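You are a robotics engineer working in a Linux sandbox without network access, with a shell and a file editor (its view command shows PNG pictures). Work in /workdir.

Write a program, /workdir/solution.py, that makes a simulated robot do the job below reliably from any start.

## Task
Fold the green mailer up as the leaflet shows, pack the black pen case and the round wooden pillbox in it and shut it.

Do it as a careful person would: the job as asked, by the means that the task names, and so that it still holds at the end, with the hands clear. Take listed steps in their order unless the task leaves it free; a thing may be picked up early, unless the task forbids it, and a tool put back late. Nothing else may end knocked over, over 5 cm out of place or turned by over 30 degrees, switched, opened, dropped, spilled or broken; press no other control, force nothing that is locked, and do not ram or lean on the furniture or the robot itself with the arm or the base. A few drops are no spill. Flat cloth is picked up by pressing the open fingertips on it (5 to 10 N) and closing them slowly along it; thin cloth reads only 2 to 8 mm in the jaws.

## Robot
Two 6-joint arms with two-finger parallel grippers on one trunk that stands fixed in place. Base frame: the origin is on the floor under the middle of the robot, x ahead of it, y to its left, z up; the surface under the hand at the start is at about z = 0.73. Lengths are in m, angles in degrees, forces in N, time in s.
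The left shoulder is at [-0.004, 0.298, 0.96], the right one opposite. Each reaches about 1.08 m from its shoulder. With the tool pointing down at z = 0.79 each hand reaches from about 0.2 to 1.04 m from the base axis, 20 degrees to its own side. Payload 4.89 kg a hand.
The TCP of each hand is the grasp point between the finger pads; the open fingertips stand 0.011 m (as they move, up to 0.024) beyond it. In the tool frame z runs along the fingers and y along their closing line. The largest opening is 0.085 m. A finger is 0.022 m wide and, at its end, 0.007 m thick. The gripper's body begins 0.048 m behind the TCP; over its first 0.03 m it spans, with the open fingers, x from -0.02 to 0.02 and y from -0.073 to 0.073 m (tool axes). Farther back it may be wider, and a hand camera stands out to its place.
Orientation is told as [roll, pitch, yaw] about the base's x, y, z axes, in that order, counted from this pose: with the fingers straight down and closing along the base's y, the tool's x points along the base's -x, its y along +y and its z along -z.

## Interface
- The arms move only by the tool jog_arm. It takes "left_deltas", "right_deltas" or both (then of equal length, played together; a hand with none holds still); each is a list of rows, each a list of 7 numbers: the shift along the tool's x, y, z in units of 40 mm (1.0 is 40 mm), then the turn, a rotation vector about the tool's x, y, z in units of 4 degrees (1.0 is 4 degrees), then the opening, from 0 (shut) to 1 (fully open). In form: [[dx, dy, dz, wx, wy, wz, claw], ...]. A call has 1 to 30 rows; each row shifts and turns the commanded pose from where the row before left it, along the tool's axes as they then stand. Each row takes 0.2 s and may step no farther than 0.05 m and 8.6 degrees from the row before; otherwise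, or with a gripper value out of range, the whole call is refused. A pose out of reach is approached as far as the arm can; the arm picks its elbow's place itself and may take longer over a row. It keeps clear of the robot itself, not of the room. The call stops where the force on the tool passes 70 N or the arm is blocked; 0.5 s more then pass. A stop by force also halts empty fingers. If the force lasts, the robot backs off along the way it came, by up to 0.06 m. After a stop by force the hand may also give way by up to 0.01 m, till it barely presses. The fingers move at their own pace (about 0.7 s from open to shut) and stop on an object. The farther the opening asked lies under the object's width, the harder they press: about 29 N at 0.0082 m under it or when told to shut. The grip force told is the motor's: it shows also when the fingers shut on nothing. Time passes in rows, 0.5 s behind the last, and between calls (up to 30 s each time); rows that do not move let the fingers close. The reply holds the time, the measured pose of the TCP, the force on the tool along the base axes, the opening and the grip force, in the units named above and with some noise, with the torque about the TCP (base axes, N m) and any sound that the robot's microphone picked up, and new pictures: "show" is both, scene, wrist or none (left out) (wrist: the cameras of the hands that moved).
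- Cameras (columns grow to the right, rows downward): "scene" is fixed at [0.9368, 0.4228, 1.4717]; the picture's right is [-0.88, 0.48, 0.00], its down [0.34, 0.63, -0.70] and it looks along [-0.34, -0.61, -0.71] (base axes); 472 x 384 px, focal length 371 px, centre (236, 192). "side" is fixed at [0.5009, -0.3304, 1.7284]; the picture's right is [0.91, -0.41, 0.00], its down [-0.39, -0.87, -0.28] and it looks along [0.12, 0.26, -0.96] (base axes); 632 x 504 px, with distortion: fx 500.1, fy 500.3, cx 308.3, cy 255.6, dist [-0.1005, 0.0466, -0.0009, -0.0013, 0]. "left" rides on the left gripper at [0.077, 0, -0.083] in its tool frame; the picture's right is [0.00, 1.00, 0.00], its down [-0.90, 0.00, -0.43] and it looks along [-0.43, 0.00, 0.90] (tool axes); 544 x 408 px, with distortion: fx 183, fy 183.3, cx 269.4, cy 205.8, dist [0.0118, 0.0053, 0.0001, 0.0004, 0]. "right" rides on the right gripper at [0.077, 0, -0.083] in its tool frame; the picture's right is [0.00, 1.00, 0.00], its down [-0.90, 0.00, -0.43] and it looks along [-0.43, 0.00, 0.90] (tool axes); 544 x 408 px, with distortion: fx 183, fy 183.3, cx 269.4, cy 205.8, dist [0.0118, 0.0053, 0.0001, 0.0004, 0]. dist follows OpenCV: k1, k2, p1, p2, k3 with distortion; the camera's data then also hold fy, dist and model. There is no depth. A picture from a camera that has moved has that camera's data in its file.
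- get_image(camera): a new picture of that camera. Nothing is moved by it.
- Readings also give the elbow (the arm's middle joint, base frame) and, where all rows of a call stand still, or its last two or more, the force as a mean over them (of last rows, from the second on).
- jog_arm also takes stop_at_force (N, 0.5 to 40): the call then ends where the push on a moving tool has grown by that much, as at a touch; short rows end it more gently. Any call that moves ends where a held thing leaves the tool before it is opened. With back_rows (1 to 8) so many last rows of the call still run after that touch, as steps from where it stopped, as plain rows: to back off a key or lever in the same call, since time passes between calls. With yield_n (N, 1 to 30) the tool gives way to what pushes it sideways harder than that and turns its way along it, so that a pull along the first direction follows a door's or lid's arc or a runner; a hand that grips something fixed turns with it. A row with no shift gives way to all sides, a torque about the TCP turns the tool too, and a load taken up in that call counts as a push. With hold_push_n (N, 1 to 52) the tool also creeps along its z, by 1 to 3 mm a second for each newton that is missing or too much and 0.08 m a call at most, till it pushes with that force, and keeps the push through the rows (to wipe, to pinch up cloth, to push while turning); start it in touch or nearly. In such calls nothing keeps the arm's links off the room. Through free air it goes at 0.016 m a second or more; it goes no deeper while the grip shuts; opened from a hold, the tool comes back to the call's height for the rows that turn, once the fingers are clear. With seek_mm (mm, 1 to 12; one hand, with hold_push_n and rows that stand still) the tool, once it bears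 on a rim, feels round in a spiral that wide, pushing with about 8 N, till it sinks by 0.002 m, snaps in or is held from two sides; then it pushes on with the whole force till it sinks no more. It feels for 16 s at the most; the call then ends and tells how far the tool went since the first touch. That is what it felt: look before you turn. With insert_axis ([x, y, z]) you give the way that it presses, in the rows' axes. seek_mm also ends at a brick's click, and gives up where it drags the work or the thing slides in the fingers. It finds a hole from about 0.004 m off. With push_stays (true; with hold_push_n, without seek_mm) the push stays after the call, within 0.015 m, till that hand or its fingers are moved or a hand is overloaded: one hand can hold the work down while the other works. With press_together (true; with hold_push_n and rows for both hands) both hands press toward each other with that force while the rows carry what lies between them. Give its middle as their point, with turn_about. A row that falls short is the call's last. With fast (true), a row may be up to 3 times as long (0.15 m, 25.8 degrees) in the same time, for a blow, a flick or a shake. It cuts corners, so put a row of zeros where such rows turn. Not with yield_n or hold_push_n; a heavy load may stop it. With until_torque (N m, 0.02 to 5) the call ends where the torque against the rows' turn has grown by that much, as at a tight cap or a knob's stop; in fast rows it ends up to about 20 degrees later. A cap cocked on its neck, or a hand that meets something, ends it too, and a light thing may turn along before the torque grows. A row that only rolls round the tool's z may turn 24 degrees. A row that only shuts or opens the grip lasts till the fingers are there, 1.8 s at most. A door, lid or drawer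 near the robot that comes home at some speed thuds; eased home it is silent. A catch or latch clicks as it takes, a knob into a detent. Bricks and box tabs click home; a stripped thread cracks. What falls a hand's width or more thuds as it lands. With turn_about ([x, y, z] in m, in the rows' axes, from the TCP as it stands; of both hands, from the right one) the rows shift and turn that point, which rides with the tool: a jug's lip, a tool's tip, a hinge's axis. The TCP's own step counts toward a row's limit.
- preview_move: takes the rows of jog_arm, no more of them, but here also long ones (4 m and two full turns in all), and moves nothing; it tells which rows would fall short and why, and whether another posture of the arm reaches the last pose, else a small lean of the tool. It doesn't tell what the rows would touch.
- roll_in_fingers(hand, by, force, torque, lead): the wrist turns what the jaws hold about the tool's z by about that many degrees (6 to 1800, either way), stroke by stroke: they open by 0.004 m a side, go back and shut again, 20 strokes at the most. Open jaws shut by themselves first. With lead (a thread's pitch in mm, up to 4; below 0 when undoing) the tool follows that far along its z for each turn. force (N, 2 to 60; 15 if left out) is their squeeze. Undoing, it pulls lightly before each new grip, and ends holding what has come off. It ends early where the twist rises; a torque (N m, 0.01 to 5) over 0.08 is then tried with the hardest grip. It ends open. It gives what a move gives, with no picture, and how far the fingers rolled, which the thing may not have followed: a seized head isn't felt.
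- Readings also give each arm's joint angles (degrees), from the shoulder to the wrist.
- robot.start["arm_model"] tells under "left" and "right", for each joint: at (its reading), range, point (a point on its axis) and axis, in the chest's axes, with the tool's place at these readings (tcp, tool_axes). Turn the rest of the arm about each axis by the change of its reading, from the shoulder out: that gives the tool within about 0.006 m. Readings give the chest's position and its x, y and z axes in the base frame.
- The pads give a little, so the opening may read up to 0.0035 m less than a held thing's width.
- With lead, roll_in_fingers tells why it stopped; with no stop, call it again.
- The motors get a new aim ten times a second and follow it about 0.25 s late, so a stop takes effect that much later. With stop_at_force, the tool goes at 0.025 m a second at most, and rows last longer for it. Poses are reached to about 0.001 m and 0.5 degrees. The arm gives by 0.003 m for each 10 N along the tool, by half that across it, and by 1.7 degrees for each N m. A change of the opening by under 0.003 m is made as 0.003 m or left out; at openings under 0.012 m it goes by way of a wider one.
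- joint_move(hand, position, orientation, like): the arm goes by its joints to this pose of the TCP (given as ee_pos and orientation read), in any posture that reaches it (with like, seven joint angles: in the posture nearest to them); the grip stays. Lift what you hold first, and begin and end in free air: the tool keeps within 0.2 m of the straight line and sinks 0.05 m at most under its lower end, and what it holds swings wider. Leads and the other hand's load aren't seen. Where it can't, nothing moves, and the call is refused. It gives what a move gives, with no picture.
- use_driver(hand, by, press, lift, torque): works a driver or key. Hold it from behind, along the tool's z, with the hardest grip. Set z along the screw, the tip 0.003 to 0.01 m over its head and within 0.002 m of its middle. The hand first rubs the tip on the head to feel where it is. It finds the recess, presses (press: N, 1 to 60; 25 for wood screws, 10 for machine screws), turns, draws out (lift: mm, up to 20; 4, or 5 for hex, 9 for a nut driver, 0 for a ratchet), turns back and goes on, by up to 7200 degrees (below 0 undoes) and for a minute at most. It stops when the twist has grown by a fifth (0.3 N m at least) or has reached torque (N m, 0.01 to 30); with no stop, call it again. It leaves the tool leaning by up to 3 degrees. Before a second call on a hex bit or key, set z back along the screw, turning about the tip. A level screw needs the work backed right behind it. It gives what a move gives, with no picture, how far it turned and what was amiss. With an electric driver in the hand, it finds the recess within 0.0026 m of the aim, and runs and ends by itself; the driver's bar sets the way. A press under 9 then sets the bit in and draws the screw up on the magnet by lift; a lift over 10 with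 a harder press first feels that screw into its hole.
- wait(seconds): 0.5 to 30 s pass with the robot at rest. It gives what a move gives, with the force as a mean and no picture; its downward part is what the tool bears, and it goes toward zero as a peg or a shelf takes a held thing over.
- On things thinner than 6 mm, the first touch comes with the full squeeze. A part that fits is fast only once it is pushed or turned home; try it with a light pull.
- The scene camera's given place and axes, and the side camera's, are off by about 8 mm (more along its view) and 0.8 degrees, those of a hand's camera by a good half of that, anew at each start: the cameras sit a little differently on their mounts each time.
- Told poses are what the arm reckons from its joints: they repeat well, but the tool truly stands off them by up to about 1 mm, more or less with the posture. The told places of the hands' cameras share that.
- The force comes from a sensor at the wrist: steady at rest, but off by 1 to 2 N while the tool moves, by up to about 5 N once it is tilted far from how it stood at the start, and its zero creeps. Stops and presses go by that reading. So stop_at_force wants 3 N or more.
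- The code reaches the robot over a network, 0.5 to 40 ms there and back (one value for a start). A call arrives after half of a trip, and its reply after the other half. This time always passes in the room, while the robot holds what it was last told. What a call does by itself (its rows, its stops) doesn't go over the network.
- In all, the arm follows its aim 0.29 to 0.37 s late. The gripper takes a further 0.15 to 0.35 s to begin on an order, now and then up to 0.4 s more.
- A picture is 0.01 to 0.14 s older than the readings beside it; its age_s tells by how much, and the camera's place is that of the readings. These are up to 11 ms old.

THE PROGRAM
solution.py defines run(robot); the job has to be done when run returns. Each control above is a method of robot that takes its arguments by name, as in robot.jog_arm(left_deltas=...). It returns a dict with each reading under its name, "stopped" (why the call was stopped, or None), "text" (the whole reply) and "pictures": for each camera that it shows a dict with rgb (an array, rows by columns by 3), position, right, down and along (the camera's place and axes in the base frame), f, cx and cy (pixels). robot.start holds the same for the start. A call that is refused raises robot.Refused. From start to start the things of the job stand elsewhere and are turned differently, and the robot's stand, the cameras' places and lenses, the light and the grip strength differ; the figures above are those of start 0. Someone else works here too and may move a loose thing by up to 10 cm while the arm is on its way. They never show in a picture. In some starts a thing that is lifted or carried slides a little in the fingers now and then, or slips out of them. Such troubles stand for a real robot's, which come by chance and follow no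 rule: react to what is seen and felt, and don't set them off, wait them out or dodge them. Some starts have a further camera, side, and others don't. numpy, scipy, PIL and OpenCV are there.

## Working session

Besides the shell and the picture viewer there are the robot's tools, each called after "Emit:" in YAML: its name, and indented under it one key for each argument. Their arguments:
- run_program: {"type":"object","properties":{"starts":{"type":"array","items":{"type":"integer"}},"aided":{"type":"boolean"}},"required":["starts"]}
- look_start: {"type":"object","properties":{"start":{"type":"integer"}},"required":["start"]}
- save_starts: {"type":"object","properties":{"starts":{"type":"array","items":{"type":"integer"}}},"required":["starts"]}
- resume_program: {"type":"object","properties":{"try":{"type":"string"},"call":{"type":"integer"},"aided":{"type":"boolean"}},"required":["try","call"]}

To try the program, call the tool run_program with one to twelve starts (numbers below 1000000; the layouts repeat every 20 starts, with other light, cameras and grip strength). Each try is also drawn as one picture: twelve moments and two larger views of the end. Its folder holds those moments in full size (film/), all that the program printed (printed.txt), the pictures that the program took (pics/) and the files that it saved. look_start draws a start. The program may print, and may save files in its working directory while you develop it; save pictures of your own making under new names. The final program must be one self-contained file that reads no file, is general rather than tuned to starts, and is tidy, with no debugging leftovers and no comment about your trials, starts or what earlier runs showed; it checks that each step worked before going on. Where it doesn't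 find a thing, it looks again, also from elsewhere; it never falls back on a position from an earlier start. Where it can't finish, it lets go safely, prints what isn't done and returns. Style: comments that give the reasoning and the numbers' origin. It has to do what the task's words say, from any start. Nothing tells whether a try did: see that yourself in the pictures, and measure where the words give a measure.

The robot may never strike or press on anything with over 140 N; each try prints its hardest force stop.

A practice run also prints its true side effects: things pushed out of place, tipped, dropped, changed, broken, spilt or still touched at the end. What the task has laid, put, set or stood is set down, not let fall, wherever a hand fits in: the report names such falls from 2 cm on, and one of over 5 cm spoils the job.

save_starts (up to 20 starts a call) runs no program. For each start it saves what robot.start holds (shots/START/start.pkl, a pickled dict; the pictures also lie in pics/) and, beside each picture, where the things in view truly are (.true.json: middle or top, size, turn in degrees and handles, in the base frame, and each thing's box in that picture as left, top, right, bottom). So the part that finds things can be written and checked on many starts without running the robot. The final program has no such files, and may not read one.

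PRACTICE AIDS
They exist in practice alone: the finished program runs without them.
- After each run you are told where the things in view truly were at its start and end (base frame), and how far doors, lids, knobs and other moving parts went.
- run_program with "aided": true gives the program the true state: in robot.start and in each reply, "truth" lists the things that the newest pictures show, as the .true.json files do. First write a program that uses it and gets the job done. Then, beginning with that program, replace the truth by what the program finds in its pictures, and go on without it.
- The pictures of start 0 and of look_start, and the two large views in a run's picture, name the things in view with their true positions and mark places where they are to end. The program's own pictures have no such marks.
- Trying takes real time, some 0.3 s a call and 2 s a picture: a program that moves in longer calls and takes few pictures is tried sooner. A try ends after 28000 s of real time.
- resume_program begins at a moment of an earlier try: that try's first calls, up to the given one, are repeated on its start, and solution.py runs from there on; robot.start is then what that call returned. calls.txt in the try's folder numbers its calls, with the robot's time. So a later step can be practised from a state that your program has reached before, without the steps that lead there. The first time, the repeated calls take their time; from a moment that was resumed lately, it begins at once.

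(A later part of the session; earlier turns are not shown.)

View /workdir/a.png

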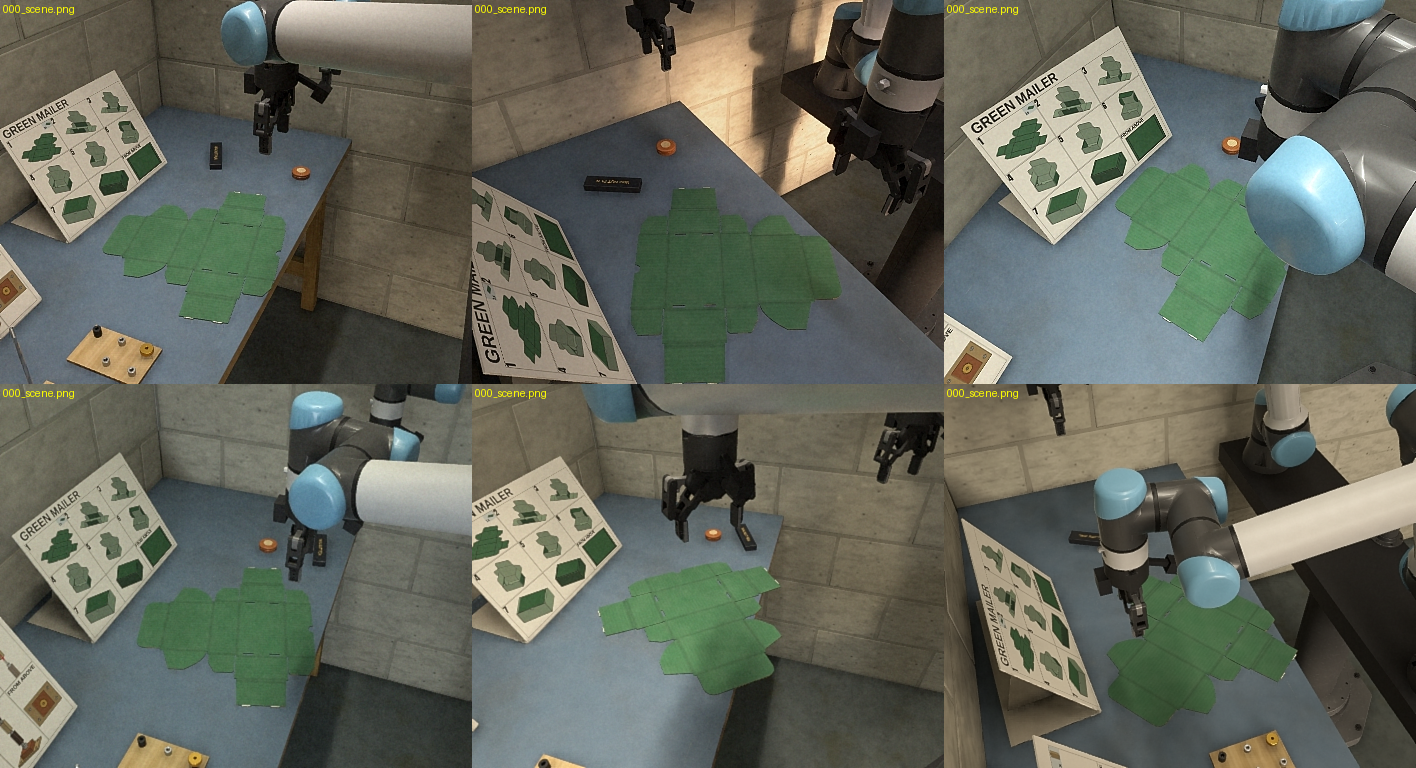

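```bash
cd /workdir; ls -la dev; cat dev/core.py
```

```text
total 1312
drwxr-xr-x 2 agent agent   4096 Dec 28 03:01 .
drwxr-xr-x 7 agent agent   4096 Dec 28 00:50 ..
-rwxr-xr-x 1 agent agent    588 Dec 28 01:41 b.sh
-rw-r--r-- 1 agent agent 703423 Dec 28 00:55 blank_mean.png
-rw-r--r-- 1 agent agent    742 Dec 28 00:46 cam.py
-rw-r--r-- 1 agent agent   1221 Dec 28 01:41 chk.py
-rw-r--r-- 1 agent agent   5925 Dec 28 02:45 core.py
-rw-r--r-- 1 agent agent   3390 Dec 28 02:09 dbg.py
-rw-r--r-- 1 agent agent    904 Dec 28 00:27 e1.py
-rw-r--r-- 1 agent agent    364 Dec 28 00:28 e2.py
-rw-r--r-- 1 agent agent    995 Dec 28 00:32 e3.py
-rw-r--r-- 1 agent agent   1212 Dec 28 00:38 e4.py
-rw-r--r-- 1 agent agent   1236 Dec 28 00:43 e5.py
-rw-r--r-- 1 agent agent   1739 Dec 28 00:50 e6.py
-rw-r--r-- 1 agent agent   1180 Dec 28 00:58 e7.py
-rw-r--r-- 1 agent agent   7410 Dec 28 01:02 geo.py
-rw-r--r-- 1 agent agent    235 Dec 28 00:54 io_.py
-rw-r--r-- 1 agent agent   3991 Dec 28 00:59 lib0.py
-rw-r--r-- 1 agent agent 445146 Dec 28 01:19 lim.pkl
-rw-r--r-- 1 agent agent    699 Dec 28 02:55 m.py
-rw-r--r-- 1 agent agent   8641 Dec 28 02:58 model.py
-rw-r--r-- 1 agent agent    696 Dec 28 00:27 mont.py
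-rw-r--r-- 1 agent agent   5024 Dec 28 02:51 paths.py
-rw-r--r-- 1 agent agent   1363 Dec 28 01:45 reach.py
-rw-r--r-- 1 agent agent   1055 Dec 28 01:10 s1.py
-rw-r--r-- 1 agent agent    753 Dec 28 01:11 s2.py
-rw-r--r-- 1 agent agent    673 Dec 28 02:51 s3.py
-rw-r--r-- 1 agent agent   1661 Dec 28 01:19 s4.py
-rw-r--r-- 1 agent agent   1751 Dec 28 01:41 s5.py
-rw-r--r-- 1 agent agent   1624 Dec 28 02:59 s6.py
-rw-r--r-- 1 agent agent    945 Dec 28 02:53 v0.py
-rw-r--r-- 1 agent agent   1687 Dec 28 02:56 v1.py
-rw-r--r-- 1 agent agent    655 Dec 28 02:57 v2.py
-rw-r--r-- 1 agent agent   1356 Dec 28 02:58 v3.py
-rw-r--r-- 1 agent agent   1451 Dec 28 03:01 v4.py
-rw-r--r-- 1 agent agent   2389 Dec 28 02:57 view.py
-rw-r--r-- 1 agent agent   2476 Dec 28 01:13 x1.py
-rw-r--r-- 1 agent agent    953 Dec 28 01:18 x2.py
-rw-r--r-- 1 agent agent   4622 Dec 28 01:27 x3.py
-rw-r--r-- 1 agent agent   5268 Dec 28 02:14 x4.py
-rw-r--r-- 1 agent agent   4191 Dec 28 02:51 x5.py
import math
import re

import cv2
import numpy as np
from scipy.optimize import least_squares
from scipy.spatial.transform import Rotation

LEFT, RIGHT = -1, 1                     # a side is also the sign of X there
NAME = {LEFT: "left", RIGHT: "right"}
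DOWN = np.diag([-1.0, 1.0, -1.0])       # tool axes at orientation [0, 0, 0]
UP = np.array([0.0, 0.0, 1.0])


class Failed(Exception):
    """A step did not work and cannot be mended."""


def sin(deg):
    return np.sin(np.radians(deg))


def cos(deg):
    return np.cos(np.radians(deg))


def turn(x, y, z):
    """Matrix of a rotation vector given in degrees."""
    return Rotation.from_rotvec(np.radians([x, y, z])).as_matrix()


def wrap(deg):
    return (deg + 180) % 360 - 180


def tip_length(opening):
    """TCP to fingertip: 11 mm open, 24 mm shut, on the arc of the 57.5 mm finger link."""
    return math.sqrt(57.5 ** 2 - (opening / 2 - 5.7) ** 2) - 33


def lean(out, back, spin=0):
    """Tool axes of a right hand whose wrist leans toward +X (out) and +Y (back).

    At spin 0 the camera is toward -Y and the jaws close along X; at 90 it is toward +X.
    """
    upright = np.array([[0.0, -1, 0], [-1, 0, 0], [0, 0, -1]])
    return turn(-back, out, 0) @ turn(0, 0, spin) @ upright


def touching(point, normal, axes):
    """Place of the shut fingertip (22 x 14 mm, 22 x 24 mm at 9 mm up) that rests on a plane."""
    corners = np.array([(x, y * k, z) for x in (-11, 11) for k in (-1, 1)
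                        for y, z in ((7, 0), (12, -9))]) @ axes.T
    return np.asarray(point, float) - np.min(corners @ normal) * np.asarray(normal)


class Frame:
    """An upright frame on the table, in mm and degrees."""

    def __init__(self, x, y, z, yaw):
        self.origin, self.yaw, self.axes = np.array([x, y, z], float), yaw, turn(0, 0, yaw)

    def to_base(self, points):
        return self.origin + np.asarray(points, float) @ self.axes.T

    def from_base(self, points):
        return (np.asarray(points, float) - self.origin) @ self.axes

    def pose(self, side, tip, axes, opening=0):
        """Hand pose from a fingertip place given for the right side, mirrored for the left."""
        mirror = np.diag([side, 1.0, 1.0])
        axes = self.axes @ mirror @ axes @ np.diag([1.0, side, 1.0])
        return self.to_base(mirror @ tip) - axes[:, 2] * tip_length(opening), axes, opening


class Hands:
    """Plays poses (TCP in mm, tool axes, opening in mm) as rows of jog_arm."""

    def __init__(self, robot):
        self.robot, self.reply = robot, robot.start
        self.aim = {side: (*self.measured(side), self.opening(side)) for side in NAME}

    def measured(self, side):
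        name = NAME[side]
        axes = Rotation.from_euler("xyz", self.reply[name + "_orientation"], degrees=True)
        return 1000 * np.array(self.reply[name + "_ee_pos"]), axes.as_matrix() @ DOWN

    def opening(self, side):
        return min(85.0, max(0.0, 1000 * self.reply[NAME[side] + "_opening"]))

    def force(self, side):
        return np.array(self.reply[NAME[side] + "_wrist_force"])

    def wait(self, seconds):
        self.reply = self.robot.wait(seconds=seconds)

    def rows_to(self, starts, goals, step):
        """Splits the way into rows of at most `step` mm and 8 degrees: a list of {side: pose}."""
        spins = {side: Rotation.from_matrix(starts[side][1].T @ goal[1]).as_rotvec(degrees=True)
                 for side, goal in goals.items()}
        count = max(1, *(math.ceil(max(np.linalg.norm(goal[0] - starts[side][0]) / step,
                                       np.linalg.norm(spins[side]) / 8)) for side, goal in goals.items()))
        return [{side: (starts[side][0] + part * (goal[0] - starts[side][0]),
                        starts[side][1] @ turn(*part * spins[side]), goal[2])
                 for side, goal in goals.items()} for part in np.arange(1, count + 1) / count]

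    def move(self, paths, step=45, carrying=False, **options):
        """Runs {side: [pose, ...]}; a shorter path waits at its end. False if it was stopped."""
        plan = []
        for i in range(max(map(len, paths.values()))):
            goals = {side: path[min(i, len(path) - 1)] for side, path in paths.items()}
            plan += self.rows_to(plan[-1] if plan else self.aim, goals, step)
        while plan:
            part, rows, wanted = plan[:30], {}, dict(self.aim)
            for side in part[0]:
                poses = [self.aim[side]] + [row[side] for row in part]
                rows[NAME[side] + "_deltas"] = [
                    [*(a[1].T @ (b[0] - a[0]) / 40).tolist(),
                     *(Rotation.from_matrix(a[1].T @ b[1]).as_rotvec(degrees=True) / 4).tolist(),
                     float(b[2]) / 85] for a, b in zip(poses, poses[1:])]
            self.reply = self.robot.jog_arm(**rows, **options)
            why = self.reply["stopped"] or ("out of reach" in self.reply["text"] and "out of reach")
            if not why:
                self.aim.update(part[-1])
                plan = plan[30:]
                continue
            # A stop makes both arms take their measured poses as the new aims.
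            row = re.search(r"row (\d+)", why)
            done = min(int(row.group(1)), len(part)) if row else len(part)
            wanted.update(part[done - 1])
            self.aim = {side: (*self.measured(side), wanted[side][2]) for side in NAME}
            if carrying or "left the tool" not in why:
                idle = {side: [pose] for side, pose in wanted.items() if side not in paths}
                if idle and "stop_at_force" in options:
                    self.move(idle)     # the hand that holds the box has to press again
                return False
            # Card that brushes both fingers counts as held; its parting is no reason to stop.
            plan = self.rows_to(self.aim, wanted, step) + [{**wanted, **row} for row in plan[done:]]
        return True
```

```bash
cd /workdir/dev; cat view.py model.py
```

```text
class View:
    """One picture and its camera. `mount` corrects the told place (mm) and axes (degrees)."""

    def __init__(self, picture, mount, opening=None):
        self.picture, self.mount = picture, mount
        # Log ratios do not change with shade; the 12 keeps grain in black parts from looking coloured.
        red, green, blue = cv2.split(np.log(cv2.GaussianBlur(picture["rgb"].astype(np.float32), (0, 0), 0.7) + 12))
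        self.colour = np.dstack([green - (red + blue) / 2, blue - red, green])
        if opening is not None:
            # A hand's own fingers and links fill a wedge in the lower half of its picture.
            rows, columns = np.indices(red.shape)
            x, y = (columns - picture["cx"]) / picture["f"], (rows - picture["cy"]) / picture["f"]
            wedge = opening / 230 + np.interp(y, [0.05, 0.28, 0.36, 1], [0.11, 0.2, 0.45, 1.6])
            self.colour[(y > 0.05) & (abs(x) < wedge)] = np.nan

    def camera(self, mount=None):
        mount = self.mount if mount is None else mount
        axes = np.column_stack([self.picture[name] for name in ("right", "down", "along")])
        return 1000 * np.asarray(self.picture["position"]) + axes @ mount[:3], axes @ turn(*mount[3:])

    def pixels(self, points, mount=None):
        """Columns and rows of points (..., 3); far outside the picture for what it cannot show."""
        position, axes = self.camera(mount)
        seen = (points - position) @ axes
        x, y = np.moveaxis(seen[..., :2] / np.maximum(seen[..., 2:], 1), -1, 0)
        k1, k2, p1, p2, k3 = self.picture.get("dist", np.zeros(5))
        square = np.minimum(x * x + y * y, 5)
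        scale = 1 + square * (k1 + square * (k2 + square * k3))
        x, y = (x * scale + 2 * p1 * x * y + p2 * (square + 2 * x * x),
                y * scale + 2 * p2 * x * y + p1 * (square + 2 * y * y))
        focal = self.picture["f"], self.picture.get("fy", self.picture["f"])
        return np.stack([x, y], -1) * focal + (self.picture["cx"], self.picture["cy"])

    def at(self, pixels):
        """Greenness, blueness and lightness at a 2-d array of pixels; NaN where nothing is seen."""
        pixels = np.clip(pixels, -9, 9999).astype(np.float32)
        return cv2.remap(self.colour, pixels, None, cv2.INTER_LINEAR, borderValue=(math.nan,) * 3)

    def sample(self, points):
        return self.at(self.pixels(points))


# The mailer, in mm: X to the right, Y toward the lid, the origin under the middle of the base.
BOARD = 3.0
HINGE = 56.5                            # Y of the back wall's crease; the front one is opposite
WALL = 65.0                             # crease to crease, and crease to edge on the front wall
LID, FLAP = 109.7, 58.8
EAR = [(90, 59), (140, 59), (143, 62), (143, 103), (119, 118), (90, 121)]
WING = [(82, 124), (97, 128), (112, 138), (127, 153), (139, 172), (139, 205), (82, 223)]


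def strip(*right_half):
    return [*right_half, *((-x, y) for x, y in reversed(right_half))]


def sideways(x, y, far_x, far_y):
    return [(x, -y), (far_x, -far_y), (far_x, far_y), (x, y)]


# name: (the panel it hangs on, a point of the crease, the way it folds, its outline)
PANELS = {
    "base": (None, (0, 0), (0, 0), strip((93.3, -HINGE), (93.3, HINGE))),
    "front": ("base", (0, -HINGE), (-1, 0), strip((90, -121), (90, -HINGE))),
    "back": ("base", (0, HINGE), (1, 0), strip((90, HINGE), (90, 121.5))),
    "lid": ("back", (0, 121.5), (1, 0), strip((82, 121.5), (82, 231.2))),
    "flap": ("lid", (0, 231.2), (1, 0), strip((78, 231.2), (78, 272), (73, 283), (62, 290))),
    **{f"{NAME[side]} {name}": (parent.format(NAME[side]), (side * shape[0][0], 0), (0, -side),
                                [(side * x, y) for x, y in shape])
       for side in NAME for name, parent, shape in (
           ("front ear", "front", [(x, -y) for x, y in EAR]), ("back ear", "back", EAR), ("wing", "lid", WING),
           ("outer wall", "base", sideways(93.3, 58, 158.3, 58)),
           ("wall top", "{} outer wall", sideways(158.3, 54, 165.2, 54)),
           ("inner wall", "{} wall top", sideways(165.2, 53.5, 229, 51)))},
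}


def rim(outline):
    """Points every 7 mm or so round an outline, and the outward normals there."""
    corners = np.array([(x, y, 0.0) for x, y in outline])
    points, normals = [], []
    for a, b in zip(corners, np.roll(corners, -1, 0)):
        count = math.ceil(np.linalg.norm(b - a) / 7)
        normal = np.cross(b - a, UP) / np.linalg.norm(b - a)
        points += [a + (b - a) * (i + 0.5) / count for i in range(count)]
        normals += [normal * np.sign(normal @ (a - corners.mean(0)))] * count
    return np.array(points), np.array(normals)


RIMS = {name: rim(panel[3]) for name, panel in PANELS.items()}


def panel_places(box, folds):
    """{panel: (axes, origin)} of each panel's middle plane, for {panel: angle of its crease}."""
    places = {None: (box.axes, box.origin + BOARD / 2 * UP)}
    for name, (parent, crease, way, _) in PANELS.items():
        axes, origin = places[parent]
        folded = axes @ turn(*folds.get(name, 0) * np.array([*way, 0]))
        places[name] = folded, origin + (axes - folded) @ (*crease, 0)
    del places[None]
    return places


def faces(box, folds, eye):
    """Per panel: rim points, and the ways along and out of the rim, on the face toward the eye."""
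    found = []
    for name, (axes, origin) in panel_places(box, folds).items():
        points, normals = (part @ axes.T for part in RIMS[name])
        lift = BOARD / 2 * np.sign((eye - origin) @ axes[:, 2]) * axes[:, 2]
        found.append((origin + lift + points, np.cross(axes[:, 2], normals), normals))
    return found


GREEN = 0.17                            # greenness: the card has 0.3 or more, all else under 0.08


def match_outline(view, box, folds, span):
    """Seeks the end of the green within `span` pixels of the model's silhouette.

    Gives the rim points that matched, their pixels and normals, and how many were in view.
    """
    parts = faces(box, folds, view.camera()[0])
    cover = np.zeros(view.colour.shape[:2], np.float32)
    for points, _, _ in parts:
        cv2.fillPoly(cover, [np.int32(8 * np.clip(view.pixels(points), -9999, 9999))], 1, shift=3)
    points, along, outward = (np.vstack(column) for column in zip(*parts))
    pixels = view.pixels(points)
    normals = (view.pixels(points + along) - pixels)[:, ::-1] * (1, -1)
    normals *= np.sign(np.sum(normals * (view.pixels(points + outward) - pixels), 1, keepdims=True))
    normals /= np.linalg.norm(normals, axis=1, keepdims=True) + 1e-9

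    def across(steps):
        return np.clip(pixels[:, None] + normals[:, None] * np.array(steps)[:, None], -9, 9999).astype(np.float32)

    steps = np.arange(-span - 3, span + 3.1, 0.5)
    colour = view.at(across(steps))
    covered = cv2.remap(cover, across([-3, 3, 5, 7]), None, cv2.INTER_NEAREST)
    in_view = (covered == (1, 0, 0, 0)).all(1) & np.isfinite(colour).all((1, 2))
    index, found = [], []
    for i in np.flatnonzero(in_view):
        green = colour[i, :, 0]
        ends = 6 + np.flatnonzero((green[6:-6] > GREEN) & (green[7:-5] <= GREEN))
        if len(ends):
            end = ends[np.argmin(abs(steps[ends]))]
            if green[end - 6:end].min() > GREEN > green[end + 1:end + 7].max():
                # Blur spreads the step; its middle is where half of it is made.
                share = (green[end - 5:end + 7] - green[end + 6]) / (green[end - 5] - green[end + 6])
                index.append(i)
                found.append(pixels[i] + normals[i] * (steps[end - 5] + 0.5 * np.clip(share, 0, 1).sum() - 0.25))
    return np.array(index, int), np.reshape(found, (-1, 2)), normals[index], int(in_view.sum())


def fit_mailer(views, box, folds, free=(), mounts=(), spans=(12, 6, 3)):
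    """Fits the place, the creases named in `free` and the given camera mounts to the silhouette.

    Gives the frame, the folds and the share of the silhouette in view that agrees within 1.5 px.
    """
    def unpack(values):
        frame = Frame(*box.origin + (*values[:2], 0), box.yaw + values[2])
        bends = {**folds, **{name: folds[name] + change for name, change in zip(free, values[4:])}}
        return frame, bends, {id(mount): new for mount, new in zip(mounts, values[4 + len(free):].reshape(-1, 6))}

    def misses(values):
        frame, bends, trial = unpack(values)
        errors = []
        for view, (index, found, normals, _) in zip(views, matches):
            points = np.vstack([part[0] for part in faces(frame, bends, view.camera()[0])])[index]
            errors.append(np.sum((found - view.pixels(points, trial.get(id(view.mount)))) * normals, 1) - values[3])
        # What the pictures leave open stays near its first value: spreads in mm, pixels and degrees.
        return np.concatenate([*errors, 0.5 * values / spread])

    spread = np.array([15, 15, 5, 0.1, *[15] * len(free), *[3, 3, 3, 0.3, 0.3, 0.3] * len(mounts)])
    values = np.concatenate([np.zeros(4 + len(free)), *mounts])
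    for span in spans:
        matches = [match_outline(view, *unpack(values)[:2], span) for view in views]
        fit = least_squares(misses, values, loss="soft_l1", f_scale=span / 8, x_scale=spread, max_nfev=8)
        values = fit.x
        for mount in mounts:
            mount[:] = unpack(values)[2][id(mount)]
    agreeing = np.sum(abs(fit.fun[:-len(values)]) < 1.5)
    fit_mailer.dbg = values, agreeing, np.std(fit.fun[:-len(values)])
    return *unpack(values)[:2], agreeing / max(30, sum(match[3] for match in matches))


CELL = 8.0                              # mm, of the maps of the table
GRID = np.dstack(np.meshgrid(np.arange(100, 1300, CELL), np.arange(-1000, 1000, CELL), indexing="ij"))
BLANK = [panel[3] for panel in PANELS.values()]


def stamp(outlines, yaw, margin=0):
    """Outlines turned by yaw and widened, as map cells round their origin."""
    half = 48
    cells = np.zeros((2 * half + 1, 2 * half + 1), np.float32)
    for outline in outlines:
        corners = np.array(outline, float) @ turn(0, 0, yaw)[:2, :2].T / CELL + half
        cv2.fillPoly(cells, [np.int32(8 * corners[:, ::-1])], 1, shift=3)
    return np.float32(cv2.distanceTransform(np.uint8(1 - cells), cv2.DIST_L2, 5) * CELL <= margin)


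def on_table(height):
    return np.dstack([GRID, np.full(GRID.shape[:2], height)])


def find_blank(views, height):
    """The flat blank's place and turn to a cell and 5 degrees, or None."""
    green = np.float32(np.any([view.sample(on_table(height + BOARD))[..., 0] > GREEN for view in views], 0))
    best = 0.45, None                   # hands and arms may hide half of it
    for yaw in range(-180, 180, 5):
        inside = stamp(BLANK, yaw)
        pattern = (2 * inside - stamp(BLANK, yaw, 24)) / inside.sum()
        score = cv2.filter2D(green, -1, pattern, borderType=cv2.BORDER_CONSTANT)
        if score.max() > best[0]:
            best = score.max(), Frame(*GRID.reshape(-1, 2)[score.argmax()], height, yaw)
    find_blank.dbg = best[0]
    return best[1]
```

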